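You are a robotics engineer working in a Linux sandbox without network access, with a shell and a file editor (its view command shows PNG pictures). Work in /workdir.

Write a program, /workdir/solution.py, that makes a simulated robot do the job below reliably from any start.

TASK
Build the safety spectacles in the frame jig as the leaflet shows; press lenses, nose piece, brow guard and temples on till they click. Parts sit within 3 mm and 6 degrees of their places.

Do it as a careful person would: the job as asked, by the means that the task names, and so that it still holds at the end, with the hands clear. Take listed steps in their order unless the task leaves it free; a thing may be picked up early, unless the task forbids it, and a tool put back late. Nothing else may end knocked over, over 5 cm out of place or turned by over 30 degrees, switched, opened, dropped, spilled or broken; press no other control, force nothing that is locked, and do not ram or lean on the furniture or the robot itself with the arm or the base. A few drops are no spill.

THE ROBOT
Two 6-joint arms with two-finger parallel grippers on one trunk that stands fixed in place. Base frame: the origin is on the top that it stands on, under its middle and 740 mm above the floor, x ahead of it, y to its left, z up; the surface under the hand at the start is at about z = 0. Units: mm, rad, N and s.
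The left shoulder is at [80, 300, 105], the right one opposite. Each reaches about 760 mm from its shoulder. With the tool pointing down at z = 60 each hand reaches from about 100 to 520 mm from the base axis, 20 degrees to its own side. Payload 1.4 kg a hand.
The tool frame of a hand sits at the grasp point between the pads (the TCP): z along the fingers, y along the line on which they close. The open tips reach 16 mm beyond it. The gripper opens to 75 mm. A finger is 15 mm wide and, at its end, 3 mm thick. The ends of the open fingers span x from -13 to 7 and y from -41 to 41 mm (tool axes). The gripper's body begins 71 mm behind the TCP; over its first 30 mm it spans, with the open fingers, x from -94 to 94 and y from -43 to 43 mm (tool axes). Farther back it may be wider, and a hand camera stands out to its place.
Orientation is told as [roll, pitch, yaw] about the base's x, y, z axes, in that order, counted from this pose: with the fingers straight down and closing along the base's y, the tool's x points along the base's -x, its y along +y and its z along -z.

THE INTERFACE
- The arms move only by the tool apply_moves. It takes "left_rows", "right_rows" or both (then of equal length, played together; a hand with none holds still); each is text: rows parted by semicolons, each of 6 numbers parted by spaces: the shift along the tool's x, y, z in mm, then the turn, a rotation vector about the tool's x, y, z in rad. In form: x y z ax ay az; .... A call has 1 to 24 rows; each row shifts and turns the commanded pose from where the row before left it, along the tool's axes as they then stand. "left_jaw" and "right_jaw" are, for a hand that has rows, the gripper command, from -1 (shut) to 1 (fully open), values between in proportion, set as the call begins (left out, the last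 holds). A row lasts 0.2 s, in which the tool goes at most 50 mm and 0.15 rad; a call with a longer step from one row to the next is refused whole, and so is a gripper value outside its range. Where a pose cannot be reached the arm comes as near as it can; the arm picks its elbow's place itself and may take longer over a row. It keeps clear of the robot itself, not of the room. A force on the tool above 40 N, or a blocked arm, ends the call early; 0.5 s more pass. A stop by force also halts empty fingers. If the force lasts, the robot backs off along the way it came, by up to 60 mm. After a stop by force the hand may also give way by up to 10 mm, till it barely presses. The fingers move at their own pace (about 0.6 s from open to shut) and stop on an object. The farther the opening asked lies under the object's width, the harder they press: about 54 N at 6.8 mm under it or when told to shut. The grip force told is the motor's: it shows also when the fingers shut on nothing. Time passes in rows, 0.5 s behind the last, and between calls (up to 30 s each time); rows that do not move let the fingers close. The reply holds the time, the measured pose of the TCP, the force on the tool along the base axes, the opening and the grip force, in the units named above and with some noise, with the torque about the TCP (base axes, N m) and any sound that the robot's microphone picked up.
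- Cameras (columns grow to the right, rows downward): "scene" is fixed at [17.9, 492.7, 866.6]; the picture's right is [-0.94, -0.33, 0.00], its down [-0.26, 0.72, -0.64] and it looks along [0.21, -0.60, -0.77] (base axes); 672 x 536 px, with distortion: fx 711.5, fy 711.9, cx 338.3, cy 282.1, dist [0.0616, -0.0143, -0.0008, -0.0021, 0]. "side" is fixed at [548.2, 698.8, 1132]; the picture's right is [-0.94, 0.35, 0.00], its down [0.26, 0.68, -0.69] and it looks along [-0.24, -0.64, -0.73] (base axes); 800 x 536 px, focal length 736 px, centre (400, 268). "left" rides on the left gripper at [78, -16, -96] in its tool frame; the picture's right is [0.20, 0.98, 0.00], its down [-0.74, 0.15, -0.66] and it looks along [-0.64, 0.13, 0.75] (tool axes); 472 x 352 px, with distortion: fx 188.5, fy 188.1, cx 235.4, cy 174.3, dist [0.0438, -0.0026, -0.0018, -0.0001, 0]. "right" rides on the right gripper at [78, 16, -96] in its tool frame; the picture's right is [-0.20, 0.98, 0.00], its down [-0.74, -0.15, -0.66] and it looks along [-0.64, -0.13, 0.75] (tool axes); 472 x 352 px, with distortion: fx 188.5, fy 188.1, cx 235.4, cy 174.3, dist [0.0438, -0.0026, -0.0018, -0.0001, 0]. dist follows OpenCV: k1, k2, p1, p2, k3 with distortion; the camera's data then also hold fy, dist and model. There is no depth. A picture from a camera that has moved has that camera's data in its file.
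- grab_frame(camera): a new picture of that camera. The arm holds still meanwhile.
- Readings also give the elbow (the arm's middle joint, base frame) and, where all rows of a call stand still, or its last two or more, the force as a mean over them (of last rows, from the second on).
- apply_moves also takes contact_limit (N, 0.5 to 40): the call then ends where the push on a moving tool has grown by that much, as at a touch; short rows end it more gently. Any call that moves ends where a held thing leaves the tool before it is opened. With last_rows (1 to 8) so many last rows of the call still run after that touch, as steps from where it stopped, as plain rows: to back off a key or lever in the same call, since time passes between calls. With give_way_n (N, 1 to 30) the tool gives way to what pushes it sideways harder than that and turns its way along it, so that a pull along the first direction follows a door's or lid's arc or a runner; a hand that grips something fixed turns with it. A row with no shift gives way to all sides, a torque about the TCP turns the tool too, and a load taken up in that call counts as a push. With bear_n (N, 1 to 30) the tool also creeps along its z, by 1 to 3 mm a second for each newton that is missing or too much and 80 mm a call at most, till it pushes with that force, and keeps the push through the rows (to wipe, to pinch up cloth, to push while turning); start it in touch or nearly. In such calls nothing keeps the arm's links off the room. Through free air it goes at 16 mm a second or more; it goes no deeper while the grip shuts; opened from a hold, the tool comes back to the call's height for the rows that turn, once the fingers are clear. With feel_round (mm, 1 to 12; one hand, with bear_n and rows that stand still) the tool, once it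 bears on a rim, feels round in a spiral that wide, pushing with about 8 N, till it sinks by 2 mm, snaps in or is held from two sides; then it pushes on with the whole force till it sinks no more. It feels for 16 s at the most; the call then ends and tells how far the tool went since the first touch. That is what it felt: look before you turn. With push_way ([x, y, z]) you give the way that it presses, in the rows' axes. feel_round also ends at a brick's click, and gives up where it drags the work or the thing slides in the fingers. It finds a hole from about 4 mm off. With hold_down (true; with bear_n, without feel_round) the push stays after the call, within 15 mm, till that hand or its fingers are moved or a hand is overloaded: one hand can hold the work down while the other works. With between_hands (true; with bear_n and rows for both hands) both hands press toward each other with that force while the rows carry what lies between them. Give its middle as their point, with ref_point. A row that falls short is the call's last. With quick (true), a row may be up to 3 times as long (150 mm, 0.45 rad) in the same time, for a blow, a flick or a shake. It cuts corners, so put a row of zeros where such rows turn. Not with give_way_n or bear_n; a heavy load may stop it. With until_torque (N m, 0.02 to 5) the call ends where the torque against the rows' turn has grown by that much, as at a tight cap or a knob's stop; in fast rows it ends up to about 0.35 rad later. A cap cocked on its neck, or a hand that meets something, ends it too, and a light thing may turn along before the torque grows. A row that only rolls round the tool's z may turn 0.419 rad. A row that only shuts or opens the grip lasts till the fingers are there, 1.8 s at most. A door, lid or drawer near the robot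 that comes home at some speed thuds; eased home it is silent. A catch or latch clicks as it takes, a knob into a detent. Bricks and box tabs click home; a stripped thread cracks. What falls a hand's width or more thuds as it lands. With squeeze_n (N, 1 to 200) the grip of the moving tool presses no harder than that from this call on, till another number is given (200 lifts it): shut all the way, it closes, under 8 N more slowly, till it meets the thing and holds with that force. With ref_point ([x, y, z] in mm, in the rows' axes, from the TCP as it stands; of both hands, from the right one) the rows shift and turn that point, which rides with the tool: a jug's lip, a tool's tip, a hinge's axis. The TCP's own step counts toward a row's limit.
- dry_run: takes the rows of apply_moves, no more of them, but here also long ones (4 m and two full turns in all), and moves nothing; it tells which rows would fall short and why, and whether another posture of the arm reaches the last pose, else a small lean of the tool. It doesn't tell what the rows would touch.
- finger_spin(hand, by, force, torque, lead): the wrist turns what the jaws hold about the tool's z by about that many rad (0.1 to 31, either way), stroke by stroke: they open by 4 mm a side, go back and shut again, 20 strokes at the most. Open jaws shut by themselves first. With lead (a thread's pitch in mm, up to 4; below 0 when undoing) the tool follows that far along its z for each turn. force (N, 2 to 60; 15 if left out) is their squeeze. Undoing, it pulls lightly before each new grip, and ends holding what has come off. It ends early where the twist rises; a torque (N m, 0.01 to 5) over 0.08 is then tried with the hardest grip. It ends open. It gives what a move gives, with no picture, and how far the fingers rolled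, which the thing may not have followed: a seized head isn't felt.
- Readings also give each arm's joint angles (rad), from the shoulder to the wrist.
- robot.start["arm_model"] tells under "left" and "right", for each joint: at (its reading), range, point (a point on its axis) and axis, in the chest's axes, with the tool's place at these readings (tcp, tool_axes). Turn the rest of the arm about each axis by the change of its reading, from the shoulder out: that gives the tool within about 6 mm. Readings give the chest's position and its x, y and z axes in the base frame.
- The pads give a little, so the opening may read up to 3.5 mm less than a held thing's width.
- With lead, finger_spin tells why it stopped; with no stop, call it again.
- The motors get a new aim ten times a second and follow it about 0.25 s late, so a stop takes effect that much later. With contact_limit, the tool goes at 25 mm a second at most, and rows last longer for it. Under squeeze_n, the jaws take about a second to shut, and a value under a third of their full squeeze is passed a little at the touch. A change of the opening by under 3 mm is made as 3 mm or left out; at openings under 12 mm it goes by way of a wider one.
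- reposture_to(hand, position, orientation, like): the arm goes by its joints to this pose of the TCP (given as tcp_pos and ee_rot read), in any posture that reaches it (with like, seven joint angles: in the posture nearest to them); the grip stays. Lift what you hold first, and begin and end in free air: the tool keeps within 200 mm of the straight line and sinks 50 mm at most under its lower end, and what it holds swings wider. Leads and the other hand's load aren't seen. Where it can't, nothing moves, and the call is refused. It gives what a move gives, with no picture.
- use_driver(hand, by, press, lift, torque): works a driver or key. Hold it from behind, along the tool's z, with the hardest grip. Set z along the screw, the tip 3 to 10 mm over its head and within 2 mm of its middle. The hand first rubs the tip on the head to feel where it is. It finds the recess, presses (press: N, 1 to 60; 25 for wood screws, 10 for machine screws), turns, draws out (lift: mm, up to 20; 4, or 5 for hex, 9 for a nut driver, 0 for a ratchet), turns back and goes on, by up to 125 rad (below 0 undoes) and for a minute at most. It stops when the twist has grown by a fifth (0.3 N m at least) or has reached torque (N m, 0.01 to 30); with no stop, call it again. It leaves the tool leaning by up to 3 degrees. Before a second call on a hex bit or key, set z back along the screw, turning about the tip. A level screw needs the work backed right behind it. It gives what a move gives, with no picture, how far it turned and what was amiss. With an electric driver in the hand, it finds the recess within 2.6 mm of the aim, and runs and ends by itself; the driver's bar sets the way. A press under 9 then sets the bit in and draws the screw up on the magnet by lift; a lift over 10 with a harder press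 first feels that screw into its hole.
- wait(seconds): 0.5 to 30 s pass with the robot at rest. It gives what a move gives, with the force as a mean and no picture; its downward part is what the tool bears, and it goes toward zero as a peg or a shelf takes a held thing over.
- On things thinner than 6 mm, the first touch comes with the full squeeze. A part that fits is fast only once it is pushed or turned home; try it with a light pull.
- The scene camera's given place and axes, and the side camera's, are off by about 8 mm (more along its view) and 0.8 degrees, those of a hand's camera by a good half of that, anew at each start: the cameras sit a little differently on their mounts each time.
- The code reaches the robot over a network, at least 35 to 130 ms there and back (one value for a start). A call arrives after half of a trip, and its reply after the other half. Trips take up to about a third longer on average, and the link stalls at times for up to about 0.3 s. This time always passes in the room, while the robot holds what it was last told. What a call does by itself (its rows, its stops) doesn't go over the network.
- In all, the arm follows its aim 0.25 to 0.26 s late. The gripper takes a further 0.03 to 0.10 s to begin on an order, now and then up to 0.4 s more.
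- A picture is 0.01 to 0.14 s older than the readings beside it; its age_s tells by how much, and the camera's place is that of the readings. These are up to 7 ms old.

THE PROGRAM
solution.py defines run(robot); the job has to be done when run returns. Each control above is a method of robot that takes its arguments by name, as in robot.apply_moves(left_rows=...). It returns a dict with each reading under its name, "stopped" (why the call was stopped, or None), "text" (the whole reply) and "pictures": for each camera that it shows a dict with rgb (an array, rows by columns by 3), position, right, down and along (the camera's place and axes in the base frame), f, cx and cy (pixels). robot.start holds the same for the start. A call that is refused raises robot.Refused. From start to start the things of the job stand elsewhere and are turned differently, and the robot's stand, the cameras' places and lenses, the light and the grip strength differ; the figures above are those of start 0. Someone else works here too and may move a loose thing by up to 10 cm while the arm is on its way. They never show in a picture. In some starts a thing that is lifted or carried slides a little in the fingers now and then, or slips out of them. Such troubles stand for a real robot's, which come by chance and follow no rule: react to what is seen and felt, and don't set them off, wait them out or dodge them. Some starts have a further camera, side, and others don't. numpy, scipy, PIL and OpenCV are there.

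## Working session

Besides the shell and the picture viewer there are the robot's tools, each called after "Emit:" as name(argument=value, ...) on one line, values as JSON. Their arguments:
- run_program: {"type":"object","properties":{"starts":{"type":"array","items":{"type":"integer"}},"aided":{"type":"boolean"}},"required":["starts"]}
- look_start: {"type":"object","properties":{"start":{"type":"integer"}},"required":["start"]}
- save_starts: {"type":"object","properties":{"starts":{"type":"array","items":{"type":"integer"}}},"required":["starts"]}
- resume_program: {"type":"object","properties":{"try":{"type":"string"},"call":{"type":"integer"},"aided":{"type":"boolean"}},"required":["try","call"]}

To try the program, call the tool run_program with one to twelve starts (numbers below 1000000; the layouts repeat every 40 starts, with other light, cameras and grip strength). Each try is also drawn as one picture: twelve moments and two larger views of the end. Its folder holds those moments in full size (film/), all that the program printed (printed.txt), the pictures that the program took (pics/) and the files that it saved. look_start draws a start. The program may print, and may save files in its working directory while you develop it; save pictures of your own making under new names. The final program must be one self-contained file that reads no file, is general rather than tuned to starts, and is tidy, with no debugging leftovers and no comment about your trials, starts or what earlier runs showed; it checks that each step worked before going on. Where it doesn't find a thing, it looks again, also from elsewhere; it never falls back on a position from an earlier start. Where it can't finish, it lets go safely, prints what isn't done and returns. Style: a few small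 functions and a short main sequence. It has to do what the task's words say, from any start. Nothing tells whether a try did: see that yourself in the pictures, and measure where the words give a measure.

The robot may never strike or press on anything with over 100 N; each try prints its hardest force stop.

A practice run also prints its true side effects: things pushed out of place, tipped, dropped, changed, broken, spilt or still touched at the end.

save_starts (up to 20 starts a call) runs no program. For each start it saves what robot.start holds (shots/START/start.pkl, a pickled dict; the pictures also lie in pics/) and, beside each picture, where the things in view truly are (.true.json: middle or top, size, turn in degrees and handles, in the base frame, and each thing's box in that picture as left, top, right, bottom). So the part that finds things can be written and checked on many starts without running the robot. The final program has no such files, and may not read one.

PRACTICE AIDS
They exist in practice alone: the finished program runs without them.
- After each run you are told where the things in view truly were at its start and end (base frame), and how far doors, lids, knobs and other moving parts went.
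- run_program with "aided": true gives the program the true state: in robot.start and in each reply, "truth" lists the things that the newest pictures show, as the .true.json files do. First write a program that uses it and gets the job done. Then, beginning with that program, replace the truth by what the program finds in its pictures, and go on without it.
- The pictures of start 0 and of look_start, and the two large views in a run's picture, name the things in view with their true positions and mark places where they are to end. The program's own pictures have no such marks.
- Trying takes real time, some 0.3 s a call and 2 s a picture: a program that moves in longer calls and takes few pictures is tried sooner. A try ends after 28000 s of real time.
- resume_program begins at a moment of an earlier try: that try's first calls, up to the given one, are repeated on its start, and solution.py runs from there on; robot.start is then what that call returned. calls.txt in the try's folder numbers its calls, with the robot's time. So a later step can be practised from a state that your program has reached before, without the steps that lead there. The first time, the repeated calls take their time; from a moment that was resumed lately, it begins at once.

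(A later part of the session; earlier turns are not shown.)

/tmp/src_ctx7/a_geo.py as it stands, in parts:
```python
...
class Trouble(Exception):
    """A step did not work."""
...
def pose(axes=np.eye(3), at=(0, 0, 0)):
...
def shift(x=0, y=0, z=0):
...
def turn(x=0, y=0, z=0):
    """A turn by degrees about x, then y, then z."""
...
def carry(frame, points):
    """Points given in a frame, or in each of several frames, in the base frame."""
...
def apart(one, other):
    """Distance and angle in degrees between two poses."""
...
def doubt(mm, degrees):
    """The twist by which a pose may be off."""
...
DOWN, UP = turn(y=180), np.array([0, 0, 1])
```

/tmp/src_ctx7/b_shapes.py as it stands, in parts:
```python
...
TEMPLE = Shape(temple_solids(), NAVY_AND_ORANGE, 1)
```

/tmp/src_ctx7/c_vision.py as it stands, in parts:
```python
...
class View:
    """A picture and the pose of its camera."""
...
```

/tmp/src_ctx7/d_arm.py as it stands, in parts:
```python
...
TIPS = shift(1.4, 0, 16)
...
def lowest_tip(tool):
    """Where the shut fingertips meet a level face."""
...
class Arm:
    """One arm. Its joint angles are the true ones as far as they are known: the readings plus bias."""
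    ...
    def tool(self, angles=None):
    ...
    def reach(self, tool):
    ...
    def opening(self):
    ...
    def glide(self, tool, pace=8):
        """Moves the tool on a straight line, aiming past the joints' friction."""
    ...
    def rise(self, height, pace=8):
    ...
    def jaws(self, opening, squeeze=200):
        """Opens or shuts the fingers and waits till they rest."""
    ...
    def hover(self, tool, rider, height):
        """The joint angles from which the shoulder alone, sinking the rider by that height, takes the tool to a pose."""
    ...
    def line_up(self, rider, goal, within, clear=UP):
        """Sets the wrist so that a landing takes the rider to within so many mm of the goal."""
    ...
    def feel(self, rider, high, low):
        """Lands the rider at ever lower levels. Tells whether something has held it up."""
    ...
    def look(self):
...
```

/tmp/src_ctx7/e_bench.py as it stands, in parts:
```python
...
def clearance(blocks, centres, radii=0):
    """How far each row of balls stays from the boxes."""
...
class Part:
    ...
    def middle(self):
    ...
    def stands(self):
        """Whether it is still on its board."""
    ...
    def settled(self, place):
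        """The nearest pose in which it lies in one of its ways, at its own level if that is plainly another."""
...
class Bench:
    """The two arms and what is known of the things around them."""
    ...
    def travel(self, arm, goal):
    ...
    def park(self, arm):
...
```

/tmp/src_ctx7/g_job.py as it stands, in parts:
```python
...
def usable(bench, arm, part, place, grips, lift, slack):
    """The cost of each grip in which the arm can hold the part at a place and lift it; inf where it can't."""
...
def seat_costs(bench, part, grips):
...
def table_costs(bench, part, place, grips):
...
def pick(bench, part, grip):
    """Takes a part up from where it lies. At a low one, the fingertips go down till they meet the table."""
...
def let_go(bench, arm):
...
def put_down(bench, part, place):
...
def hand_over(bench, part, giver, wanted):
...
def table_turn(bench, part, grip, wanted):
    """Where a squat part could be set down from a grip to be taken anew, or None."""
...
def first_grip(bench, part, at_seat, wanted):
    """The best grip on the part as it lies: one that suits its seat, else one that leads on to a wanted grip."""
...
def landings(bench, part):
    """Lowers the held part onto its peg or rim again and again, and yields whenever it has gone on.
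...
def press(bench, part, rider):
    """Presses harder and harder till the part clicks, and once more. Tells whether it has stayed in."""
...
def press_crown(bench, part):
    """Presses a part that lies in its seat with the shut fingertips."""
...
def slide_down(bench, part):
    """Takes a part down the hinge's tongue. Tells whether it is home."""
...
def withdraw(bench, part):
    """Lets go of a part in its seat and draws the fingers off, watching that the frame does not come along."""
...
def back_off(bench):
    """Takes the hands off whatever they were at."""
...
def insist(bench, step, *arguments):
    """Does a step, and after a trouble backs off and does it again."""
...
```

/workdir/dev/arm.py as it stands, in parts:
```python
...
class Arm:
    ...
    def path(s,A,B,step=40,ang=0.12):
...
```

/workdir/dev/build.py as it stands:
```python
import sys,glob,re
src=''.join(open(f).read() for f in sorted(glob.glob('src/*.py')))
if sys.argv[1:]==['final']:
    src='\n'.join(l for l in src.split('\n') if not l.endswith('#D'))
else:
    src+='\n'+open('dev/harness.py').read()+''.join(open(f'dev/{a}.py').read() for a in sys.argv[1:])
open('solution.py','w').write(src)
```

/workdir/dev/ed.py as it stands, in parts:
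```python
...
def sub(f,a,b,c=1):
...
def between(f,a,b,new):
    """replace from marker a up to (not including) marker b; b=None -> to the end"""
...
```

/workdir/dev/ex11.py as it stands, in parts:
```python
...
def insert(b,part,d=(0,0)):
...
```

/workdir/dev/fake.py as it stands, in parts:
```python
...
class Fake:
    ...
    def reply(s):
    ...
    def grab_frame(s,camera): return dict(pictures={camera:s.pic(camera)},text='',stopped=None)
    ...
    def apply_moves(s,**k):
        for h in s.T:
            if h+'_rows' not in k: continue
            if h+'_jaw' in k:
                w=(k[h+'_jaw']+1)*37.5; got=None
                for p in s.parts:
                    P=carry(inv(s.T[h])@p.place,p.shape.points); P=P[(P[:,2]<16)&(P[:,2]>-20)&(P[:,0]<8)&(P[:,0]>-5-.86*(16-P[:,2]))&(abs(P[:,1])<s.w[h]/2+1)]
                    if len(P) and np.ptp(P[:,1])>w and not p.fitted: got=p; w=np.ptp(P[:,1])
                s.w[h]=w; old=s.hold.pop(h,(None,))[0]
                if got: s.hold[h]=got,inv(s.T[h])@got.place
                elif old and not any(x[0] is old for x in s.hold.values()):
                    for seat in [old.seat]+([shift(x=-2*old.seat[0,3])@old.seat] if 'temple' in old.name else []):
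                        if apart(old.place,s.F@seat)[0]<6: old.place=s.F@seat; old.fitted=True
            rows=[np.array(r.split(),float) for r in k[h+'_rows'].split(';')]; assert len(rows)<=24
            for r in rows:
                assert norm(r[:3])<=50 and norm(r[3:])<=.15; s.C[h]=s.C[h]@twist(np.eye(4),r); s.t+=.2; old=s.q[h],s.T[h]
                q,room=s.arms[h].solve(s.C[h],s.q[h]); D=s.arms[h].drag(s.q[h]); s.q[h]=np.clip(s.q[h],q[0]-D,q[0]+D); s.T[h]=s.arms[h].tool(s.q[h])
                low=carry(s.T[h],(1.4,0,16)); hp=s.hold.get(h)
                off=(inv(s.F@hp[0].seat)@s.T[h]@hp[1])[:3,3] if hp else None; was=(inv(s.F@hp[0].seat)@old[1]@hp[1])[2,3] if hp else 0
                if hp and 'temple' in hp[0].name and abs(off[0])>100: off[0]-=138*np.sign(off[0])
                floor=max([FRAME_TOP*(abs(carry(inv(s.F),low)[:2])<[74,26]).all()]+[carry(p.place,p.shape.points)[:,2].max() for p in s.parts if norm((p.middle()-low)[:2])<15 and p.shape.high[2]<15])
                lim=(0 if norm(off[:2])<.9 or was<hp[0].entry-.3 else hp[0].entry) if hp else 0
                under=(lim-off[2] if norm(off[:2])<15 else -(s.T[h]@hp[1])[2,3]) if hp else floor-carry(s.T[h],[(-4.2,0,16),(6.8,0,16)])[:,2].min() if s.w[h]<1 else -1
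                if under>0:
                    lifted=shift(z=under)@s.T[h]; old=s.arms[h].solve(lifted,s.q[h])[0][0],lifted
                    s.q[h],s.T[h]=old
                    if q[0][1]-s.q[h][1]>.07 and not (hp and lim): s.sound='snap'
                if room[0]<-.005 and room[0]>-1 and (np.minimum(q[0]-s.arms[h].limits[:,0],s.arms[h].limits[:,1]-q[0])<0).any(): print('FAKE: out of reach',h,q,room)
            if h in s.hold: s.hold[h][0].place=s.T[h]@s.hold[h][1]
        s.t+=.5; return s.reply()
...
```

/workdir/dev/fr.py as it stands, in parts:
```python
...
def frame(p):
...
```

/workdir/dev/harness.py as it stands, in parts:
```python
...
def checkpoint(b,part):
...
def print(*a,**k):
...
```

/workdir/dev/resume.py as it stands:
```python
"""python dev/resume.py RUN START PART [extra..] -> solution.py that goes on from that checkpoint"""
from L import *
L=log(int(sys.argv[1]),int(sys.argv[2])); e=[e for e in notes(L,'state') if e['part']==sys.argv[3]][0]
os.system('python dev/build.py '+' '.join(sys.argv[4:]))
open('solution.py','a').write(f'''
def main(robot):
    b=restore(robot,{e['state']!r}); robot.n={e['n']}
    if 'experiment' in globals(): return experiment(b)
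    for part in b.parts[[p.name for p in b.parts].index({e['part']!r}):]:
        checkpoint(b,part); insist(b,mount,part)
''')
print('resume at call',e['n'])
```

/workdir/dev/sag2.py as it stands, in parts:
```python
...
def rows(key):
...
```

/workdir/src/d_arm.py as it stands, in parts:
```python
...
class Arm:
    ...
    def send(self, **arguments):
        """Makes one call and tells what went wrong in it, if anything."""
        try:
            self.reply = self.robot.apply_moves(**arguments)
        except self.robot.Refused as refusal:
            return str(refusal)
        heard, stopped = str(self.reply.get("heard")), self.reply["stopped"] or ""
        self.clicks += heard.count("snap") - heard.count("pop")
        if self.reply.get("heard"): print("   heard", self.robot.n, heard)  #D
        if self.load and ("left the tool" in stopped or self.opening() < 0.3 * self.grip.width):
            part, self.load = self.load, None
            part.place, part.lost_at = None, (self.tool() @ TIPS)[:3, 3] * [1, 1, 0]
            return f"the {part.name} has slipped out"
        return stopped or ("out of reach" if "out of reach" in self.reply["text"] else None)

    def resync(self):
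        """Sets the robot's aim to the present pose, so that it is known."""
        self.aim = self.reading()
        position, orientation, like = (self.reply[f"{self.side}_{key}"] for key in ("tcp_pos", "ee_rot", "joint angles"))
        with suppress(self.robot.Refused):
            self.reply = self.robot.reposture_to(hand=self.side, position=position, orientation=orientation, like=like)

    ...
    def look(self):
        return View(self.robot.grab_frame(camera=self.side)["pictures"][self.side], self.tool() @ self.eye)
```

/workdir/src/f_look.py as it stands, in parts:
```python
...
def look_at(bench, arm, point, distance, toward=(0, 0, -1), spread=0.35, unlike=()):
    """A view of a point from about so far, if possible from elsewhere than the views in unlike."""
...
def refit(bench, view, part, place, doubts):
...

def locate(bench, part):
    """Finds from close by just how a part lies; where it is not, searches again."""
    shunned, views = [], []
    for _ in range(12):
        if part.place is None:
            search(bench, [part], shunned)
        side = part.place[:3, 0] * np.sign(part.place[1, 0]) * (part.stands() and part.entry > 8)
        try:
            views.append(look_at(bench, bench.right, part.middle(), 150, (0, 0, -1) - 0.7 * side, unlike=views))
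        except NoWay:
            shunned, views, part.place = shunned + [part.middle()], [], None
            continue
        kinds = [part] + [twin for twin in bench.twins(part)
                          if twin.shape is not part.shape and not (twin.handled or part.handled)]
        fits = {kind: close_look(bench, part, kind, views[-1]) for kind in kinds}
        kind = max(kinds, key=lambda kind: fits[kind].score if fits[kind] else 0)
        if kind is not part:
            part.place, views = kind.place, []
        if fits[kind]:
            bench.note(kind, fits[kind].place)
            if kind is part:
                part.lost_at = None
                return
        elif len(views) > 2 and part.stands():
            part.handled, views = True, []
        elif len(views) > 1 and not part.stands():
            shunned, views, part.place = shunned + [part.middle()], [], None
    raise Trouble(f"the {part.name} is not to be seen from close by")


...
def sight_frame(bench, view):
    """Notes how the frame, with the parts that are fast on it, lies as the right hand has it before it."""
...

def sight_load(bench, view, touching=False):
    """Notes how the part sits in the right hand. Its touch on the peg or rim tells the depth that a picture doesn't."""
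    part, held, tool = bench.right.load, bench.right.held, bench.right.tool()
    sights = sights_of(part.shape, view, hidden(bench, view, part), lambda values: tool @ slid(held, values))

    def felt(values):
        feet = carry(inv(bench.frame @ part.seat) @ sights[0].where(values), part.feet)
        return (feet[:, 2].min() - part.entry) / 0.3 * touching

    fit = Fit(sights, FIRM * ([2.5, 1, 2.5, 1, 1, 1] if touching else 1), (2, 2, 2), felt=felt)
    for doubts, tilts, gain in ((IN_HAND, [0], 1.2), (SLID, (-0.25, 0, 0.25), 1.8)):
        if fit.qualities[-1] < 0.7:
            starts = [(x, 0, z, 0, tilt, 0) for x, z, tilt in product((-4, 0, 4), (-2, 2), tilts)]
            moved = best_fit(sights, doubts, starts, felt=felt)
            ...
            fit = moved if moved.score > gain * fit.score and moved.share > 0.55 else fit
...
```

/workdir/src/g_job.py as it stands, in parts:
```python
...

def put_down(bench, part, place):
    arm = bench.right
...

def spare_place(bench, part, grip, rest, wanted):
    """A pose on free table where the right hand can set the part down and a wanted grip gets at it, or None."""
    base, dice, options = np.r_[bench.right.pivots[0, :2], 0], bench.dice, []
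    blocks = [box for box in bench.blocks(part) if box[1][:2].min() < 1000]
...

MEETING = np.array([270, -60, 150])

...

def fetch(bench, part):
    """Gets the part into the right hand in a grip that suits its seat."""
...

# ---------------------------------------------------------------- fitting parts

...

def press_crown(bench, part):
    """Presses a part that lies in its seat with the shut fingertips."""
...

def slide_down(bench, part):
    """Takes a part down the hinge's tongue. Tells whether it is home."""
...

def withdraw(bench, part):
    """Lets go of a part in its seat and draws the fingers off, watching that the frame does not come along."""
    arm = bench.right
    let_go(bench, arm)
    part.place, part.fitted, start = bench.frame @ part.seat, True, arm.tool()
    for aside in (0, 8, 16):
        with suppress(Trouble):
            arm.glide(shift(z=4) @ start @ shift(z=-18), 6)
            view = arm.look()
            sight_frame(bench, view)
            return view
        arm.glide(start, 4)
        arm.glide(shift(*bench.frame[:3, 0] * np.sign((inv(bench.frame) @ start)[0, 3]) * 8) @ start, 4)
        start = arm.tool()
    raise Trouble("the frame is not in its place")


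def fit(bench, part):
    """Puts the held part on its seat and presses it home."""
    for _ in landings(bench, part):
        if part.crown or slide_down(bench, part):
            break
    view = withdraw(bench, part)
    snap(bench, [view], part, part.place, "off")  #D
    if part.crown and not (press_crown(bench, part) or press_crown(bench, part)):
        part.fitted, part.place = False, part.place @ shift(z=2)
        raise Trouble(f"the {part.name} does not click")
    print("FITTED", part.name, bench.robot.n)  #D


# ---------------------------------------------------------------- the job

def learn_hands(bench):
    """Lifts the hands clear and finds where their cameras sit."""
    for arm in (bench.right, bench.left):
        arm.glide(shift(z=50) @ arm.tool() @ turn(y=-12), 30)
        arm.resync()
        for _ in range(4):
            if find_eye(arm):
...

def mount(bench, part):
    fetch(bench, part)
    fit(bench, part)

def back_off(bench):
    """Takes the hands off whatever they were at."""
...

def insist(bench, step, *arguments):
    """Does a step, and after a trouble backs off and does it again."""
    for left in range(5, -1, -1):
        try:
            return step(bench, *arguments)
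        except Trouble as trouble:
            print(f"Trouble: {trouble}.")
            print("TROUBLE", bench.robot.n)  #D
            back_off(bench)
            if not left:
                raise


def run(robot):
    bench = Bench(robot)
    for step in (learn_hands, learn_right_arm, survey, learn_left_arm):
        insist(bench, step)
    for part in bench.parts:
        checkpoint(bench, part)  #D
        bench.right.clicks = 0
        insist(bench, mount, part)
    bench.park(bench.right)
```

View /workdir/runs/024_start2/film.png

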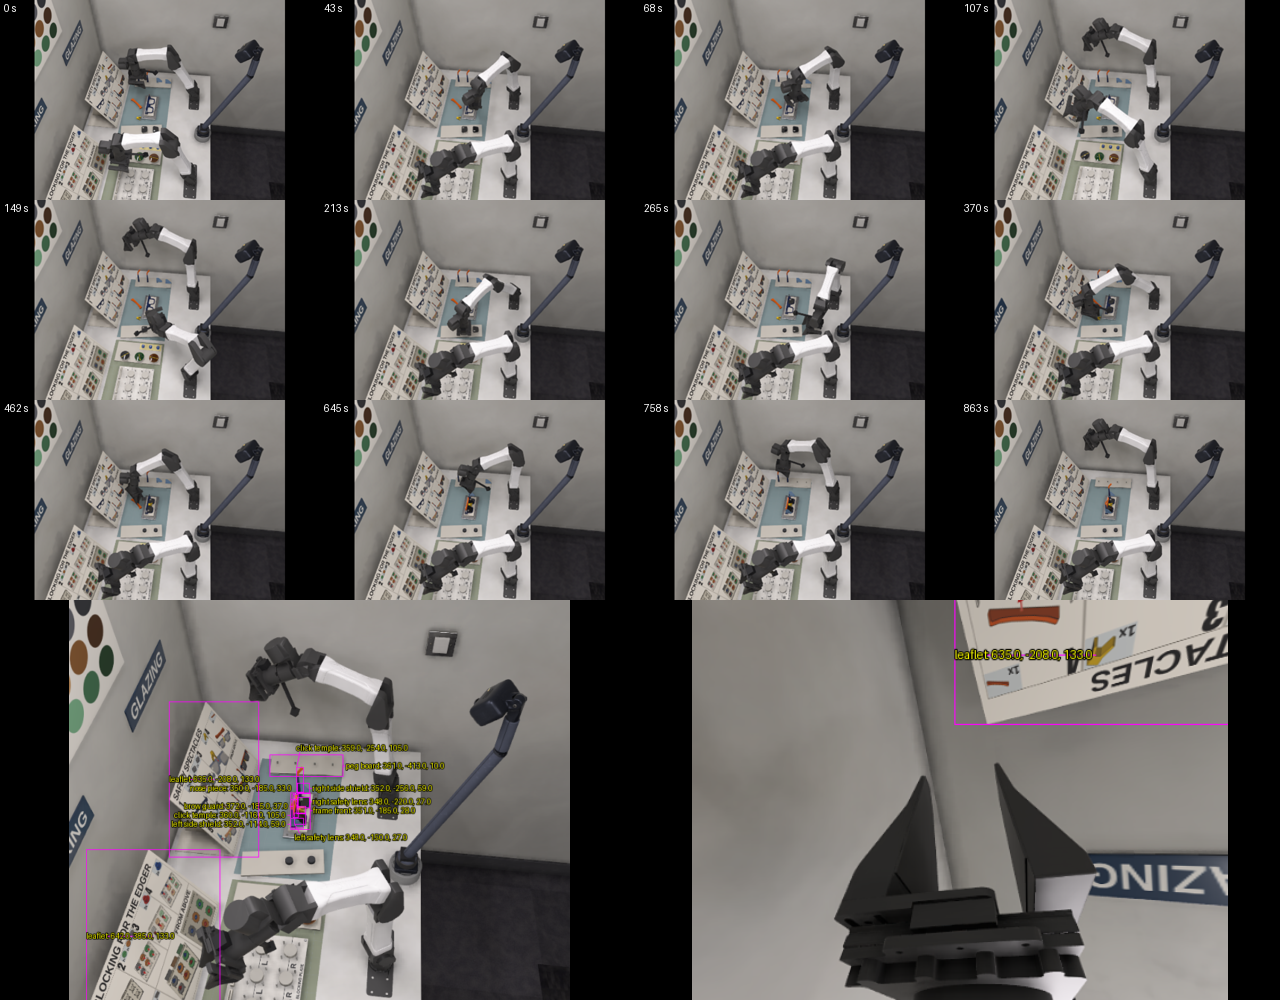

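```bash
cd /workdir; cp -r src /tmp/src_run24; for s in 2 3; do echo "#### $s"; grep -E "^(==|FITTED|Troub|TROUB|found|locate|  loose|  closed|  pass|  hands|   heard|     landed|  top|bias|eye|felt)" runs/024_start$s/dbg.txt | cut -c1-200; done
```

```text
#### 2
eye right [-3.62  0.59  3.5  -0.05 -0.09  0.05] 0.84 -0.06463645789367385
eye left [-2.47 -6.86  1.9   0.08 -0.03 -0.03] 0.94 0.027435060709858468
bias right [  6.16  -0.67  57.12  43.08  20.47 -29.67] [22.9   2.93  9.94] [ 350.   -185.28    0.     -0.     -0.    -90.12] [0.87 0.46 0.51 0.95 0.94 0.49]
felt eye [46.31 21.34 27.99] [-0.01  0.   -1.  ]
bias right [  5.11  -2.6   34.3   65.64  22.37 -29.77] [23.06  3.66  2.52] [ 350.55 -185.32    0.     -0.     -0.    -90.22] [0.84 0.73 0.74 0.74 0.96 0.45]
found 46 right temple [ 393.43 -412.71   68.74] 0.99 0.028
found 46 left temple [ 458.82 -407.14   68.74] 0.97 0.024
found 46 right lens [291.87   3.36  23.61] 0.91 0.103
found 46 left lens [361.49   7.83  23.79] 0.92 0.128
found 46 nose piece [413.58 -85.55   6.88] 0.81 0.042
found 46 brow guard [ 448.56 -207.32    4.72] 0.98 0.028
found 46 right shield [ 315.85 -417.41   29.89] 0.98 0.077
found 46 left shield [ 251.77 -418.38   29.56] 0.95 0.06
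locate 48 right temple 0.94/0.016/300 0.92/0.014/269 0.92/0.015/273 0.81/0.014/225
locate 50 left temple 0.92/0.011/264 0.91/0.012/268 0.91/0.014/409 0.88/0.012/252 0.51/0.027/73 0.45/0.027/73 0.43/0.027/74 0.42/0.029/74
bias left [ -9.56   9.67  -7.82 -46.69 -41.32 -31.38] [-13.54   5.35   2.32] [ 350.55 -185.32    0.     -0.     -0.    -90.23] [1.21 0.75 1.2  0.84 0.41 0.58]
== right lens call 69 t 100.7
locate 72 right lens 0.61/0.034/118 0.54/0.021/104 0.54/0.038/105 0.51/0.054/98
locate 72 left lens 1.00/0.012/194 1.00/0.025/194 1.00/0.037/194 0.57/0.047/111
locate 74 right lens 0.96/0.016/186 0.96/0.028/187 0.84/0.040/162 0.49/0.045/96
locate 74 left lens 0.57/0.022/110 0.54/0.029/104 0.52/0.042/100 0.34/0.043/66
  top 82 True 1.67
  closed 96 right 34.6 miss [-0.32  0.8   1.47 -0.55 -0.41 -0.01]
     landed [0. 0.] 108 [-0.22 -1.03 -0.21  0.31  0.12 -0.17] F [-0.9, -1.0, 5.6] w 34.6
   heard 125 snap
FITTED right lens 128
== left lens call 128 t 254.2
locate 130 left lens 0.91/0.049/176 0.90/0.057/175 0.64/0.076/124 0.53/0.075/102
  top 138 True 0.51
  closed 147 right 34.6 miss [0.18 0.13 0.04 0.28 0.39 0.09]
     landed [0. 0.] 161 [ 0.19 -0.85 -0.51 -0.43  0.25 -0.06] F [-2.0, -0.9, 4.7] w 34.6
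   heard 179 snap
FITTED left lens 182
== nose piece call 182 t 335.1
locate 184 nose piece 0.98/0.024/152 0.98/0.044/143 0.97/0.056/147 0.31/0.069/48
  loose 186 nose piece 2 [413.44 -88.89   5.96] [-0. -0.  1.] [0.98 0.84] [259, 257, 256] [243, 241, 240, 58, 77, 62]
  closed 197 right 10.5 miss [ 0.69 -2.07  0.2  -0.63  0.42 -0.21]
     landed (2.7, 0) 211 [ 2.4  -1.57  2.54 -0.44  0.54 -0.46] F [-0.8, -0.3, 4.4] w 12.9
     landed [0. 0.] 224 [-0.08 -1.89  0.3  -0.8   0.42 -0.47] F [-1.3, -0.8, 4.0] w 12.9
   heard 241 snap
FITTED nose piece 244
== brow guard call 244 t 432.8
locate 246 brow guard 0.89/0.024/133 0.88/0.023/132 0.42/0.028/57 0.41/0.028/57
  loose 248 brow guard 2 [ 448.85 -205.63    4.36] [0.01 0.99 0.14] [0.9  0.87] [250, 248, 248] [330, 328, 326, 324, 108, 139]
  closed 257 right 10.8 miss [-0.61 -0.86 -0.42 -0.5   0.46  0.39]
  pass left [42.  0.  6.] z [-0.98  0.   -0.17] x [-0.17  0.    0.98] [25.81]
  hands 264 slid [-0.04  0.3  -0.73  0.41 -0.35  0.29] left [-3.3  -3.74  4.47  0.91 -0.06 -0.52] [0.77 0.86 0.78 0.94] [ 98 260  39  17]
  hands 267 slid [ 0.07 -0.06 -0.43  0.55  0.39  0.04] left [-0.16  0.77 -0.49  0.19 -0.14  0.12] [0.77 0.83 0.9  0.78] [ 83 150  47  35]
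  hands 270 slid [ 0.39 -0.05  0.04  0.66 -0.3  -0.19] left [ 0.36  0.02  0.33  0.24 -0.07 -0.06] [0.8  0.87 0.89 0.81] [ 72 164  47  48]
  closed 273 left 7.3 miss [-1.    0.52 -0.01 -0.05 -0.29 -0.09]
  pass right [-27.   0.   6.] z [ 0.  0. -1.] x [-1.  0. -0.] [40.54]
  hands 282 slid [-0.66 -0.   -0.2  -0.37 -0.57 -0.38] left [ 3.74  1.74 -1.42  0.35 -0.3   1.03] [0.89 0.99 0.73 0.  ] [138 190  55   0]
  hands 285 slid [-0.36 -0.05  0.79 -0.2  -0.07 -0.21] left [ 1.36 -1.84 -0.77  0.33 -0.11  0.04] [0.93 0.99 0.75 0.  ] [149 185 117   0]
  hands 288 slid [-0.16  0.04  0.15  0.01  0.06 -0.06] left [-0.71 -0.52 -0.16  0.12 -0.06 -0.05] [0.89 0.99 0.82 0.  ] [131 182 102   0]
  closed 291 right 7.3 miss [ 0.47  1.52 -0.36  0.01 -0.01 -0.22]
     landed (2.7, 0) 305 [ 1.41  0.27  7.49  0.4   1.02 -0.16] F [-1.9, -1.2, 5.2] w 7.3
     landed [0. 0.] 318 [ 0.57 -1.78 -0.81 -0.6  -0.44  0.05] F [-2.5, -0.8, 4.4] w 7.3
   heard 335 snap
FITTED brow guard 338
== right shield call 338 t 600.5
locate 340 right shield 0.95/0.023/180 0.95/0.034/178 0.95/0.042/182 0.95/0.062/181
locate 340 left shield 0.92/0.029/166 0.93/0.038/161 0.91/0.048/182 0.33/0.073/53
  closed 349 right 1.0 miss [ 1.55  0.62  1.53 -0.23 -0.44  0.66]
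     landed [0. 0.] 362 [ 0.01 -1.77 12.04 -2.05  0.41  0.03] F [-0.2, 0.0, -0.6] w 1.0
FITTED right shield 371
== left shield call 371 t 653.1
locate 373 left shield 0.93/0.017/152 0.93/0.027/152 0.94/0.049/152 0.93/0.062/152
  closed 382 right 1.0 miss [ 1.12 -0.43  1.08 -0.92 -0.19 -0.3 ]
     landed [0. 0.] 393 [ 0.84 -1.86 13.19 -0.8   0.3   0.05] F [-0.4, -0.2, -1.0] w 1.0
     landed [0. 0.] 413 [ 0.32 -1.85 12.34 -0.88  0.12 -0.03] F [-0.5, -0.7, -0.1] w 1.0
FITTED left shield 422
== right temple call 422 t 737.3
locate 424 right temple 0.88/0.019/389 0.87/0.018/395 0.85/0.020/325 0.85/0.020/287 0.46/0.134/43 0.38/0.127/43 0.14/0.128/17 0.02/0.122/3
  closed 434 right 5.2 miss [ 1.66 -0.57  0.29  1.57 -0.32 -0.86]
     landed [0. 0.] 447 [ 0.4  -1.98  5.97 -0.53 -1.01 -0.05] F [-1.0, 0.6, 0.1] w 5.2
   heard 452 snap
FITTED right temple 457
== left temple call 457 t 791.4
locate 459 left temple 0.88/0.015/233 0.88/0.017/233 0.86/0.020/232 0.85/0.020/244
  closed 469 right 5.2 miss [ 1.06  0.92 -0.13 -1.71 -0.59  1.45]
     landed [0. 0.] 484 [-0.33  0.41 15.38  0.98  0.17  0.12] F [-0.9, -0.7, 4.5] w 5.2
     landed [0. 0.] 496 [ 1.27 -2.46  4.18 -0.33 -0.35 -0.19] F [-1.4, -0.6, 0.4] w 5.2
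   heard 501 snap
FITTED left temple 506
#### 3
eye right [-9.02 -6.82  7.52  0.04  0.07 -0.  ] 0.93 -0.0012578467672760118
eye left [-0.48  1.28 -1.53 -0.06  0.13  0.14] 0.98 0.15744813643025102
bias right [-5.61 -5.96 -9.68 -6.6  -3.94  5.01] [-3.91  0.35 -3.33] [353.67 -85.36   0.    -0.    -0.   -90.73] [0.99 0.33 0.77 0.78 2.11 0.77]
felt eye [47.28 19.62 27.94] [ 0.01  0.01 -1.  ]
bias right [ -4.47  -1.81 -13.79  -7.59  -3.83   3.39] [-5.13  0.28 -3.99] [352.88 -84.53   0.    -0.    -0.   -90.57] [0.67 0.58 0.93 0.7  1.7  0.67]
found 45 right temple [ 465.81 -255.54   68.6 ] 0.99 0.019
found 45 right lens [330.36  86.33  24.62] 0.93 0.027
found 45 nose piece [209.91 -39.21   7.18] 0.95 0.031
found 45 brow guard [ 429.52 -365.56    5.5 ] 0.94 0.028
found 45 right shield [ 323.5  -257.88   28.74] 0.96 0.049
found 45 left shield [ 258.62 -254.73   29.24] 0.94 0.042
found 46 left temple [ 400.95 -255.14   68.6 ] 0.99 0.022
found 46 left lens [263.14  72.62  23.07] 0.89 0.039
locate 48 right temple 0.89/0.023/232 0.88/0.022/232 0.89/0.025/235 0.56/0.027/146
locate 50 left temple 0.85/0.026/238 0.83/0.027/236 0.67/0.029/276 0.51/0.027/143
bias left [  7.88   5.31   2.98 -23.84   7.34   8.87] [-0.85  4.31  1.01] [352.88 -84.53   0.    -0.    -0.   -90.56] [0.59 0.77 0.72 0.87 0.33 0.37]
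== right lens call 66 t 114.6
locate 68 right lens 1.00/0.030/194 1.00/0.034/194 0.45/0.050/88 0.42/0.052/82
locate 68 left lens 0.61/0.047/118 0.49/0.039/96 0.53/0.051/102 0.50/0.048/97
  top 77 True 2.25
  closed 88 right 34.8 miss [ 0.86  1.12 -1.53 -0.49  0.47 -0.39]
     landed [0. 0.] 102 [-0.04 -0.82  0.99 -0.4   0.46 -0.13] F [0.1, -0.4, 3.2] w 34.8
   heard 117 snap
FITTED right lens 120
== left lens call 120 t 237.8
locate 122 left lens 0.29/0.193/58 0.30/0.194/59 0.20/0.194/40 0.10/0.195/20
locate 125 left lens 0.78/0.053/164 0.54/0.051/113 0.49/0.055/102 0.37/0.049/77
  top 133 True 0.88
  closed 141 right 34.8 miss [-0.58  1.09 -0.14  0.67  0.61  0.17]
     landed [0. 0.] 153 [ 0.52  0.03  1.22 -0.31 -0.5   0.23] F [-0.8, -1.3, 3.8] w 34.8
   heard 168 snap
FITTED left lens 171
== nose piece call 171 t 314.0
locate 173 nose piece 0.97/0.029/113 0.97/0.043/114 0.51/0.061/55 0.50/0.062/56
  loose 175 nose piece 2 [207.82 -41.66   6.22] [-0. -0.  1.] [0.97 0.99] [263, 263, 263] [260, 259, 256, 76, 69, 34]
  closed 188 right 9.7 miss [-0.2  -0.32  0.07 -0.48  0.03  0.43]
     landed (2.7, 0) 205 [ 2.78  0.54  5.41 -0.   -0.56  0.12] F [-1.7, -1.8, 3.5] w 12.9
     landed [0. 0.] 215 [ 0.81 -1.23  1.25 -1.09 -0.67  0.  ] F [-2.3, -0.7, 3.1] w 12.7
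   heard 230 snap
FITTED nose piece 233
== brow guard call 233 t 411.6
locate 235 brow guard 0.95/0.016/159 0.95/0.017/159 0.73/0.028/131 0.72/0.030/126
  loose 237 brow guard 2 [ 423.07 -367.63    2.47] [-0.  1. -0.] [0.95 0.  ] [0, 0, 149] [3, 0, 0, 0, 158, 158]
locate 239 brow guard 0.14/0.204/19 0.14/0.207/19 0.12/0.203/16 0.12/0.209/17
  loose 241 brow guard 2 [ 405.96 -347.11   -8.54] [-0.   -0.01  1.  ] [0.22 0.4 ] [31, 15, 7] [30, 41, 38, 82, 12, 7]
found 243 brow guard [ 364.51 -354.51    1.76] 0.98 0.024
locate 245 brow guard 0.93/0.015/164 0.93/0.016/164 0.64/0.030/114 0.64/0.032/113
  loose 247 brow guard 2 [ 364.38 -357.79    3.6 ] [0.01 1.   0.  ] [0.94 0.94] [313, 313, 313] [310, 310, 310, 310, 49, 321]
Trouble: no clear way for the right arm.
TROUBLE 248
locate 251 brow guard 0.98/0.017/172 0.97/0.018/171 0.81/0.025/143 0.33/0.026/58
  loose 253 brow guard 2 [ 368.58 -356.18    2.18] [-0.  1.  0.] [0.97 0.94] [327, 325, 325] [325, 323, 323, 321, 96, 218]
  closed 262 right 10.8 miss [ 0.86  0.98  0.59 -0.79 -0.48  0.12]
  pass left [42.  0.  6.] z [-0.98  0.   -0.17] x [ 0.17  0.   -0.98] [27.5]
  hands 269 slid [ 0.45 -0.07 -2.84  0.17 -0.99 -0.22] left [-4.01  1.47  0.52 -0.69 -1.17 -0.31] [0.84 0.97 0.84 0.82] [54 65 49 28]
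  hands 272 slid [ 0.11 -0.13 -0.27  0.02 -0.11  0.4 ] left [ 0.42 -0.23  0.41 -0.04 -0.04 -0.12] [0.87 0.71 0.89 0.87] [52 59 42 48]
  hands 275 slid [-0.71 -0.1  -0.23  0.2  -0.06 -0.1 ] left [ 0.47 -0.35  0.18 -0.03  0.   -0.17] [0.94 0.97 0.93 0.91] [34 85 41 68]
  closed 278 left 7.2 miss [-0.01  2.29 -0.28 -0.27  0.07 -0.19]
  pass right [-27.   0.   6.] z [ 0.  0. -1.] x [1. 0. 0.] [28.36]
  hands 286 slid [ 0.93  0.04 -2.36  0.44  0.21 -0.27] left [ 1.84 -1.32 -2.77  0.2   1.23  0.59] [0.74 0.94 1.   0.59] [119  73  69  20]
  hands 289 slid [ 0.36 -0.06 -1.61 -0.01  0.12 -0.05] left [ 0.14 -0.69  1.54  0.02 -0.28  0.03] [0.8  0.91 0.97 0.69] [118  60 104  27]
  hands 292 slid [-0.03  0.   -0.53  0.04  0.1   0.03] left [ 0.48 -0.32  0.16 -0.07 -0.02  0.01] [0.9  0.94 0.93 0.41] [128  59 119  19]
  closed 295 right 7.4 miss [-0.33 -0.2   0.14  0.02 -0.14 -0.07]
     landed (2.7, 0) 312 [ 3.17 -0.34  4.4   0.16 -0.31  0.01] F [-1.7, -1.3, 3.8] w 7.4
     landed [0. 0.] 323 [ 0.08 -0.19  0.41 -0.59 -0.46 -0.14] F [-2.0, -1.0, 2.1] w 7.4
   heard 340 snap
FITTED brow guard 343
== right shield call 343 t 637.4
locate 345 right shield 0.79/0.072/138 0.79/0.093/140 0.25/0.093/43 0.21/0.120/32
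locate 345 left shield 0.84/0.069/131 0.62/0.080/98 0.44/0.104/68 0.17/0.103/30
  closed 355 right 0.9 miss [-0.48  0.4   0.04 -0.05 -0.23  0.34]
     landed [0. 0.] 364 [-0.18  0.33 21.55  0.2   0.61 -0.03] F [-0.9, 0.1, 3.8] w 0.9
     landed [0. 0.] 373 [ 0.07 -0.64 12.79 -0.84 -0.29 -0.34] F [0.2, -1.2, 1.5] w 0.9
FITTED right shield 381
== left shield call 381 t 690.9
locate 383 left shield 0.95/0.025/155 0.95/0.030/156 0.95/0.057/155 0.93/0.062/153
  closed 390 right 0.9 miss [-0.79 -0.34 -0.22 -0.15  0.58  0.13]
     landed [0. 0.] 404 [ 0.2  -1.94 13.05 -1.19 -0.22 -0.05] F [0.0, -0.6, 1.4] w 0.9
FITTED left shield 413
== right temple call 413 t 743.2
locate 415 right temple 0.96/0.016/265 0.96/0.017/265 0.96/0.022/268 0.95/0.022/263
  closed 424 right 5.1 miss [ 0.52 -0.04 -1.44 -1.11  0.1   0.18]
     landed [0. 0.] 436 [-0.82 -1.62  4.99 -0.92 -1.67  0.47] F [-1.2, -0.7, 0.0] w 5.1
   heard 440 snap
FITTED right temple 445
== left temple call 445 t 790.5
locate 447 left temple 0.90/0.017/266 0.90/0.017/267 0.91/0.018/280 0.67/0.019/190
  closed 455 right 5.1 miss [-0.66 -0.15 -0.18  0.13 -0.11 -0.03]
     landed [0. 0.] 467 [ 0.49 -0.25  5.13 -1.21  0.05 -0.25] F [-1.2, 0.3, -0.7] w 5.1
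   heard 472 snap
FITTED left temple 477
```

```bash
cd /workdir; cat > /tmp/e.py <<'EOF'
import sys; sys.path.insert(0,'/workdir/dev')
from ed import *
# --- sounds from every reply
sub('d_arm','''        heard, stopped = str(self.reply.get("heard")), self.reply["stopped"] or ""
        self.clicks += heard.count("snap") - heard.count("pop")
        if self.reply.get("heard"): print("   heard", self.robot.n, heard)  #D
''','''        stopped = self.listen(self.reply)["stopped"] or ""
''')
sub('d_arm','''    def resync(self):''','''    def listen(self, reply):
        heard = str(reply.get("heard"))
        self.clicks += heard.count("snap") - heard.count("pop")
        if reply.get("heard"): print("   heard", self.robot.n, heard)  #D
        return reply

    def resync(self):''')
sub('d_arm','''        return View(self.robot.grab_frame(camera=self.side)["pictures"][self.side], self.tool() @ self.eye)''',
'''        picture = self.listen(self.robot.grab_frame(camera=self.side))["pictures"][self.side]
        return View(picture, self.tool() @ self.eye)''')
# --- looks
sub('f_look','''        side = part.place[:3, 0] * np.sign(part.place[1, 0]) * (part.stands() and part.entry > 8)
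        try:
            views.append(look_at(bench, bench.right, part.middle(), 150, (0, 0, -1) - 0.7 * side, unlike=views))
''','''        try:
            views.append(look_at(bench, bench.right, part.middle(), 150, best_way_to_see(part), unlike=views))
''')
sub('f_look','''def locate(bench, part):''','''def best_way_to_see(part):
    """From above, and at a tall part that stands upright also from the side."""
    side = part.place[:3, 0] * np.sign(part.place[1, 0] + part.place[0, 0] / 3)
    return -UP - 0.7 * side * (not part.crown and part.place[2, 2] > 0.9)


def locate(bench, part):''')
sub('f_look','''            if kind is part:
                part.lost_at = None
                return
''','''            if kind is part:
                return
''')
sub('f_look','''def sight_load(''','''def seen_home(bench, part):
    """Whether a look from one place or another shows a part in its seat."""
    views = []
    for _ in range(4):
        views.append(look_at(bench, bench.right, part.middle(), 160, best_way_to_see(part), unlike=views))
        sight_frame(bench, views[-1])
        fit = refit(bench, views[-1], part, part.place, doubt([1, 1, 3], 2))
        if fit.share > 0.55 and fit.counts.sum() > 50 and apart(fit.place, part.place)[0] < 3:
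            return True
    return False


def sight_load(''')
# --- setting down with either hand
between('g_job','def put_down','def spare_place','''def put_down(bench, arm, place):
    part = arm.load
    bench.travel(arm, arm.reach(shift(z=25) @ place @ inv(arm.held)))
    arm.glide(arm.tool(arm.hover(place @ inv(arm.held), arm.held, 8)))
    arm.feel(arm.held, place[2, 3], place[2, 3] - 10)
    part.place = part.settled(arm.tool() @ arm.held)
    let_go(bench, arm)
    arm.rise(25)


def free_places(bench, arm, part, rest):
    """Poses of a part, in a rest, on free table before an arm."""
    base, dice = np.r_[arm.pivots[0, :2], 0], bench.dice
    blocks = [box for box in bench.blocks(part) if box[1][:2].min() < 1000]
    for _ in range(300):
        point = base + carry(turn(z=dice.uniform(-50, 75) * -np.sign(base[1])), (dice.uniform(200, 400), 0, 0))
        place = shift(*point) @ turn(z=dice.uniform(0, 360)) @ rest
        if clearance(blocks, carry(place, part.shape.points[::10])) > 30:
            yield place


def set_aside(bench, arm):
    """Sets a hand's load down on free table, with the fingers over it."""
    part, grip = arm.load, arm.grip._replace(tool=inv(arm.held))
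    rest = DOWN @ arm.held
    rest = shift(z=-min(carry(rest, part.shape.points)[:, 2].min(), -18)) @ rest
    for place in free_places(bench, arm, part, rest):
        if usable(bench, arm, part, place, [grip], 25, 10)[0] < np.inf:
            return put_down(bench, arm, place)
    raise Trouble(f"no room to set the {part.name} down")


''')
between('g_job','    base, dice, options = np.r_[bench.right.pivots','MEETING =','''    options = []
    for place in free_places(bench, bench.right, part, rest):
        if len(options) < 5:
            cost = table_costs(bench, part, shift(z=1) @ place, [grip])[0]
            cost += 2 * table_costs(bench, part, place, wanted).min() if cost < np.inf else 0
            options += [(cost, place)] if cost < np.inf else []
    return min(options, key=lambda option: option[0])[1] if options else None


''')
between('g_job','def fetch','# ---------------------------------------------------------------- fitting','''def fell_in(bench, part):
    """Whether a part that was dropped lies on its seat. Only a temple has to be gripped to be pressed home."""
    mm, degrees = apart(part.place, bench.frame @ part.seat @ shift(z=2 * part.clicks))
    return part.lost_at is not None and part.shape is not TEMPLE and mm < 3 and degrees < 9


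def fetch(bench, part):
    """Gets the part into the right hand in a grip that suits its seat, unless it lies there. Returns such a grip."""
    right, at_seat = bench.right, seat_costs(bench, part, part.grips)
    wanted = [grip._replace(cost=cost) for grip, cost in zip(part.grips, at_seat) if cost < at_seat.min() + 2]
    for _ in range(10 * bool(wanted)):
        if bench.left.load:
            hand_over(bench, part, bench.left, wanted)
        elif not right.load:
            locate(bench, part)
            seated, part.lost_at = fell_in(bench, part), None
            if seated:
                return part.grips[np.argmin(at_seat)]
            pick(bench, part, first_grip(bench, part, at_seat, wanted))
        elif seat_costs(bench, part, [right.grip])[0] < np.inf:
            return right.grip
        elif (place := table_turn(bench, part, right.grip._replace(tool=inv(right.held)), wanted)) is not None:
            put_down(bench, right, place)
        else:
            hand_over(bench, part, right, wanted)
    raise Trouble(f"no grip on the {part.name} that suits its seat")


''')
between('g_job','def press_crown','def slide_down','''def press_crown(bench, part, grip):
    """Presses a part that lies in its seat with the shut fingertips, turned as in a grip."""
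    arm = bench.right
    tip = lowest_tip(part.place @ grip.tool)
    crown = part.seat @ pose(grip.tool[:3, :3], (0, 1.5, part.crown + 2))
    arm.jaws(0)
    above = arm.hover(bench.frame @ crown @ inv(tip), tip, 10)
    if apart(arm.tool(), arm.tool(above))[0] > 50:
        bench.travel(arm, arm.hover(bench.frame @ crown @ inv(tip), tip, 25))
    arm.glide(arm.tool(above))
    sight_frame(bench, arm.look())
    goal = bench.frame @ crown
    arm.line_up(tip, goal, 0.6)
    clicked = arm.feel(tip, goal[2, 3] + 1, goal[2, 3] - 6) and press(bench, part, tip)
    arm.rise(20)
    return clicked


''')
between('g_job','def withdraw','# ---------------------------------------------------------------- the job','''def withdraw(bench, part):
    """Lets go of a part in its seat and draws the fingers off, watching that the frame does not come along."""
    arm = bench.right
    let_go(bench, arm)
    part.place, part.fitted, start = bench.frame @ part.seat, True, arm.tool()
    for _ in range(3):
        with suppress(Trouble):
            arm.glide(shift(z=4) @ start @ shift(z=-18), 6)
            return sight_frame(bench, arm.look())
        arm.glide(start, 4)
        arm.glide(shift(*bench.frame[:3, 0] * np.sign((inv(bench.frame) @ start)[0, 3]) * 8) @ start, 4)
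        start = arm.tool()
    raise Trouble("the frame is not in its place")


def place_on_seat(bench, part):
    for _ in landings(bench, part):
        if part.crown or slide_down(bench, part):
            return withdraw(bench, part)


def mount(bench, part):
    """Puts a part on its seat and checks that it is home: it has clicked, or for a shield, it is seen there."""
    arm = bench.right
    grip = arm.grip if part.fitted else fetch(bench, part)
    if arm.load:
        place_on_seat(bench, part)
    part.place, part.fitted = bench.frame @ part.seat, True
    for _ in range(2):
        if part.crown and arm.clicks < 1:
            press_crown(bench, part, grip)
    if not (arm.clicks > 0 if part.clicks else seen_home(bench, part)):
        part.fitted, part.lost_at = False, None if part.clicks else part.middle() * [1, 1, 0]
        raise Trouble(f"the {part.name} is not home")
    print("FITTED", part.name, bench.robot.n)  #D


''')
between('g_job','def mount(bench, part):\n    fetch','def back_off','')
between('g_job','def insist',None,'''def insist(bench, step, *arguments):
    """Does a step, and after a trouble backs off and does it again."""
    for left in range(7, -1, -1):
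        try:
            return step(bench, *arguments)
        except Trouble as trouble:
            print(f"Trouble: {trouble}.")
            print("TROUBLE", bench.robot.n)  #D
            back_off(bench)
            if not left:
                raise


def clear_hands(bench):
    """Sets down whatever the hands still hold and takes them away from the work."""
    for arm in (bench.left, bench.right):
        for _ in range(3):
            with suppress(Trouble):
                if arm.load:
                    set_aside(bench, arm)
                bench.park(arm)
                break
            back_off(bench)


def run(robot):
    bench = Bench(robot)
    to_do = list(bench.parts)
    with suppress(Trouble):
        for step in (learn_hands, learn_right_arm, survey, learn_left_arm):
            insist(bench, step)
        while to_do:
            checkpoint(bench, to_do[0])  #D
            bench.right.clicks = 0
            insist(bench, mount, to_do[0])
            to_do.pop(0)
    clear_hands(bench)
    print("Not done: " + ", ".join(part.name for part in to_do) if to_do else "Done: all parts are home.")
''')
sub('/workdir/dev/harness.py',"MAXT=5","MAXT=9")
sub('/workdir/dev/resume.py',"checkpoint(b,part); insist","checkpoint(b,part); b.right.clicks=0; insist")
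EOF
python /tmp/e.py; python dev/build.py; sed -i "s/        if s.w\[h\]<1 else -1/&/" dev/fake.py; timeout 570 python dev/fake.py 5 2>&1 | grep -E "^(==|FITTED|Troub|TROUB|Traceb|cpu|time|  File|[A-Za-z]*Error|Not|Done)" | head -50
```

```text
== start 5
== right lens call 63 t 74.9000000000004
Trouble: the right lens does not find its seat.
TROUBLE 189
Trouble: the right lens does not find its seat.
TROUBLE 299
Trouble: the right lens does not find its seat.
TROUBLE 409
Trouble: the right lens does not find its seat.
TROUBLE 518
Trouble: the right lens does not find its seat.
TROUBLE 626
Trouble: the right lens does not find its seat.
TROUBLE 736
Trouble: the right lens does not find its seat.
TROUBLE 848
Trouble: the right lens does not find its seat.
TROUBLE 958
Not done: right lens, left lens, nose piece, brow guard, right shield, left shield, right temple, left temple
cpu 503 s, 368 pics 970 calls, fitted 0
time 874.2000000000389
```

```bash
cd /workdir; grep -n -A32 "closed" /tmp/dbg.txt | cut -c1-200 | head -60; tail -5 /tmp/dbg.txt | cut -c1-200
```

```text
55:  closed 81 right 35.819686460935415 miss [-0.67 -0.16  0.09 -0.08  0.06 -0.06]
56-  frame 84 [351.1  -84.92  -0.01  -0.02   0.   -89.94] 0.84 [0.84] [263] []
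57-   moved? [-0.1   0.02  0.17  0.06  0.08  0.11] [0.8 0. ] [110   0] 1.05
58-   moved? [ 1.44  0.03 -2.03  0.03  1.36 -0.13] [0.82 0.  ] [107   0] 1.05
59-  load 84  [-0.02  0.09  0.05 -0.   -0.02  0.05] [0.78 0.  ] [106   0] [-0.03  0.  ] off [ 0.07 -0.01 20.58  0.05  0.07 -0.05]
60-  frame 86 [351.13 -84.91  -0.03   0.05  -0.03 -89.96] 0.86 [0.86] [242] []
61-   moved? [-0.12  0.02  0.21  0.    0.   -0.03] [0.97 0.  ] [132   0] 0.99
62-   moved? [-0.21  0.    0.35 -0.   -0.   -0.04] [0.99 0.  ] [131   0] 1.01
63-  load 86  [-0.    0.05  0.05  0.    0.   -0.02] [0.97 0.  ] [132   0] [-0.05  0.  ] off [-0.91  1.34  9.39  0.99  0.66  0.04]
64-     line 86 0 [ 0.03 -0.02 -0.04] [ 0.03 -0.02 -0.04] [ 0.  0. -0.  0. -0.  0.] [ 0.  0. -0.  0. -0.  0.]
65-  frame 87 [351.13 -84.92  -0.02   0.04  -0.03 -89.96] 0.86 [0.86] [241] []
66-   moved? [-0.11 -0.02  0.16  0.    0.   -0.01] [0.98 0.  ] [133   0] 1.02
67-   moved? [-0.18 -0.04  0.26  0.    0.   -0.03] [0.99 0.  ] [131   0] 1.02
68-  load 87  [-0.02 -0.    0.03  0.    0.   -0.01] [0.96 0.  ] [131   0] [-0.05  0.  ] off [-0.94  1.34  9.35  1.    0.66  0.05]
69-     line 87 0 [ 0.01 -0.06 -0.05] [ 0.01 -0.06 -0.05] [ 0.  0. -0.  0. -0.  0.] [ 0.  0. -0.  0. -0.  0.]
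70-      feel 89 25.57 23.0 24.74 [0, 0, 0]
71-      feel 90 24.74 20.4 24.74 [0, 0, 0]
72-     landed [0. 0.] 90 [ 0.14 -0.31  0.57 -0.92 -0.59  0.05] F [0, 0, 0] w 35.819686460935415
73-  frame 91 [351.12 -84.86  -0.04   0.03   0.01 -89.92] 0.91 [0.91] [210] []
74-   moved? [ 0.99  0.3  -1.55 -0.28 -0.13  0.03] [0.97 0.  ] [132   0] 0.98
75-   moved? [ 1.06  0.33 -1.65 -0.24 -0.04  0.01] [0.98 0.  ] [133   0] 0.99
76-  load 91 touch [ 0.98  0.3  -1.54 -0.22 -0.06  0.01] [0.98 0.  ] [133   0] [-0.31  0.  ] off [ 1.41 -0.64  1.97 -1.1  -0.54  0.03]
77-  frame 94 [351.14 -84.84  -0.09   0.04  -0.   -89.94] 0.88 [0.88] [245] []
78-   moved? [-0.51 -0.18  0.86  0.11  0.07 -0.05] [0.98 0.  ] [132   0] 1.01
79-   moved? [-0.93 -0.28  1.48  0.1   0.05 -0.03] [0.96 0.  ] [130   0] 0.98
80-  load 94  [-0.04 -0.07  0.18  0.07  0.03 -0.02] [0.96 0.  ] [132   0] [-0.33  0.  ] off [-0.96  1.44  9.28  1.11  0.66  0.03]
81-     line 94 0 [-0.11 -0.08 -0.03] [-0.11 -0.08 -0.03] [ 0.  0. -0.  0. -0.  0.] [ 0.  0. -0.  0. -0.  0.]
82-  frame 95 [351.14 -84.84  -0.1    0.04  -0.   -89.94] 0.88 [0.88] [245] []
83-   moved? [-0.48 -0.09  0.71  0.08  0.14 -0.01] [0.97 0.  ] [132   0] 1.01
84-   moved? [-0.95 -0.24  1.39  0.07 -0.01 -0.02] [0.96 0.  ] [130   0] 0.98
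85-  load 95  [-0.09 -0.02  0.14  0.05  0.03 -0.03] [0.96 0.  ] [131   0] [-0.29  0.  ] off [-1.08  1.47  9.17  1.16  0.62  0.05]
86-     line 95 0 [-0.15 -0.21 -0.05] [-0.15 -0.21 -0.05] [ 0.  0. -0.  0. -0.  0.] [ 0.  0. -0.  0. -0.  0.]
87-      feel 97 28.2 22.9 28.21 [0, 0, 0]
      feel 965 0.98 -0.6 -0.2 [0, 0, 0]
      feel 966 -0.2 -2.1 -0.2 [0, 0, 0]
      feel 967 -0.2 -3.6 -0.2 [0, 0, 0]
Not done: right lens, left lens, nose piece, brow guard, right shield, left shield, right temple, left temple
cpu 503 s, 368 pics 970 calls, fitted 0
```

```bash
cd /workdir; cat > dev/on.py <<'EOF'
# go on with the next part after a failure
MAXT=99; LIMIT=1000
def insist(bench, step, *arguments):
    for left in range(3, -1, -1):
        try: return step(bench, *arguments)
        except Trouble as trouble:
            print(f"Trouble {bench.robot.n}: {trouble}."); back_off(bench)
            if not left or bench.robot.n>LIMIT: raise
def main(robot):
    b=Bench(robot); bad=[]
    for step in (learn_hands, learn_right_arm, survey, learn_left_arm): insist(b,step)
    for p in b.parts:
        checkpoint(b,p); b.right.clicks=0
        try: insist(b,mount,p)
        except Trouble: bad.append(p.name); clear_hands(b)
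        if robot.n>LIMIT or len(bad)>2: break
    clear_hands(b); print('Not done' if bad else 'Done',bad)
EOF
cat > dev/ex14.py <<'EOF'
# drop each part once, some calls after its first lift
_send=Arm.send; _pick=pick; DROP={}; RD=None; LIMIT=1500
def pick(b,part,grip):
    global RD
    _pick(b,part,grip)
    RD=RD or np.random.default_rng(int(abs(b.right.bias[0])*1e6))
    DROP.setdefault(part.name,int(RD.choice([0,0,0,1,2,3])))
def send(self,**k):
    p=self.load
    if p and DROP.get(p.name,-1)>=0 and self.side+'_jaw' not in k:
        DROP[p.name]-=1
        if DROP[p.name]<0:
            key=self.side+'_rows'; rows=k[key].split(';'); _send(self,**{key:';'.join(rows[:max(1,int(len(rows)*RD.uniform(.3,1.1)))])})
            w=self.opening(); self.load=None; z='; '.join(['0 0 0 0 0 0']*3)
            _send(self,**{key:z,self.side+'_jaw':(w+7)/37.5-1}); _send(self,**{key:z,self.side+'_jaw':-1.})
            p.place,p.lost_at=None,(self.tool()@TIPS)[:3,3]*[1,1,0]
            return f'dropped {p.name} at {(self.tool()@TIPS)[:3,3]}'
    return _send(self,**k)
Arm.send=send
EOF
python dev/build.py on
```

```text
(no output)
```

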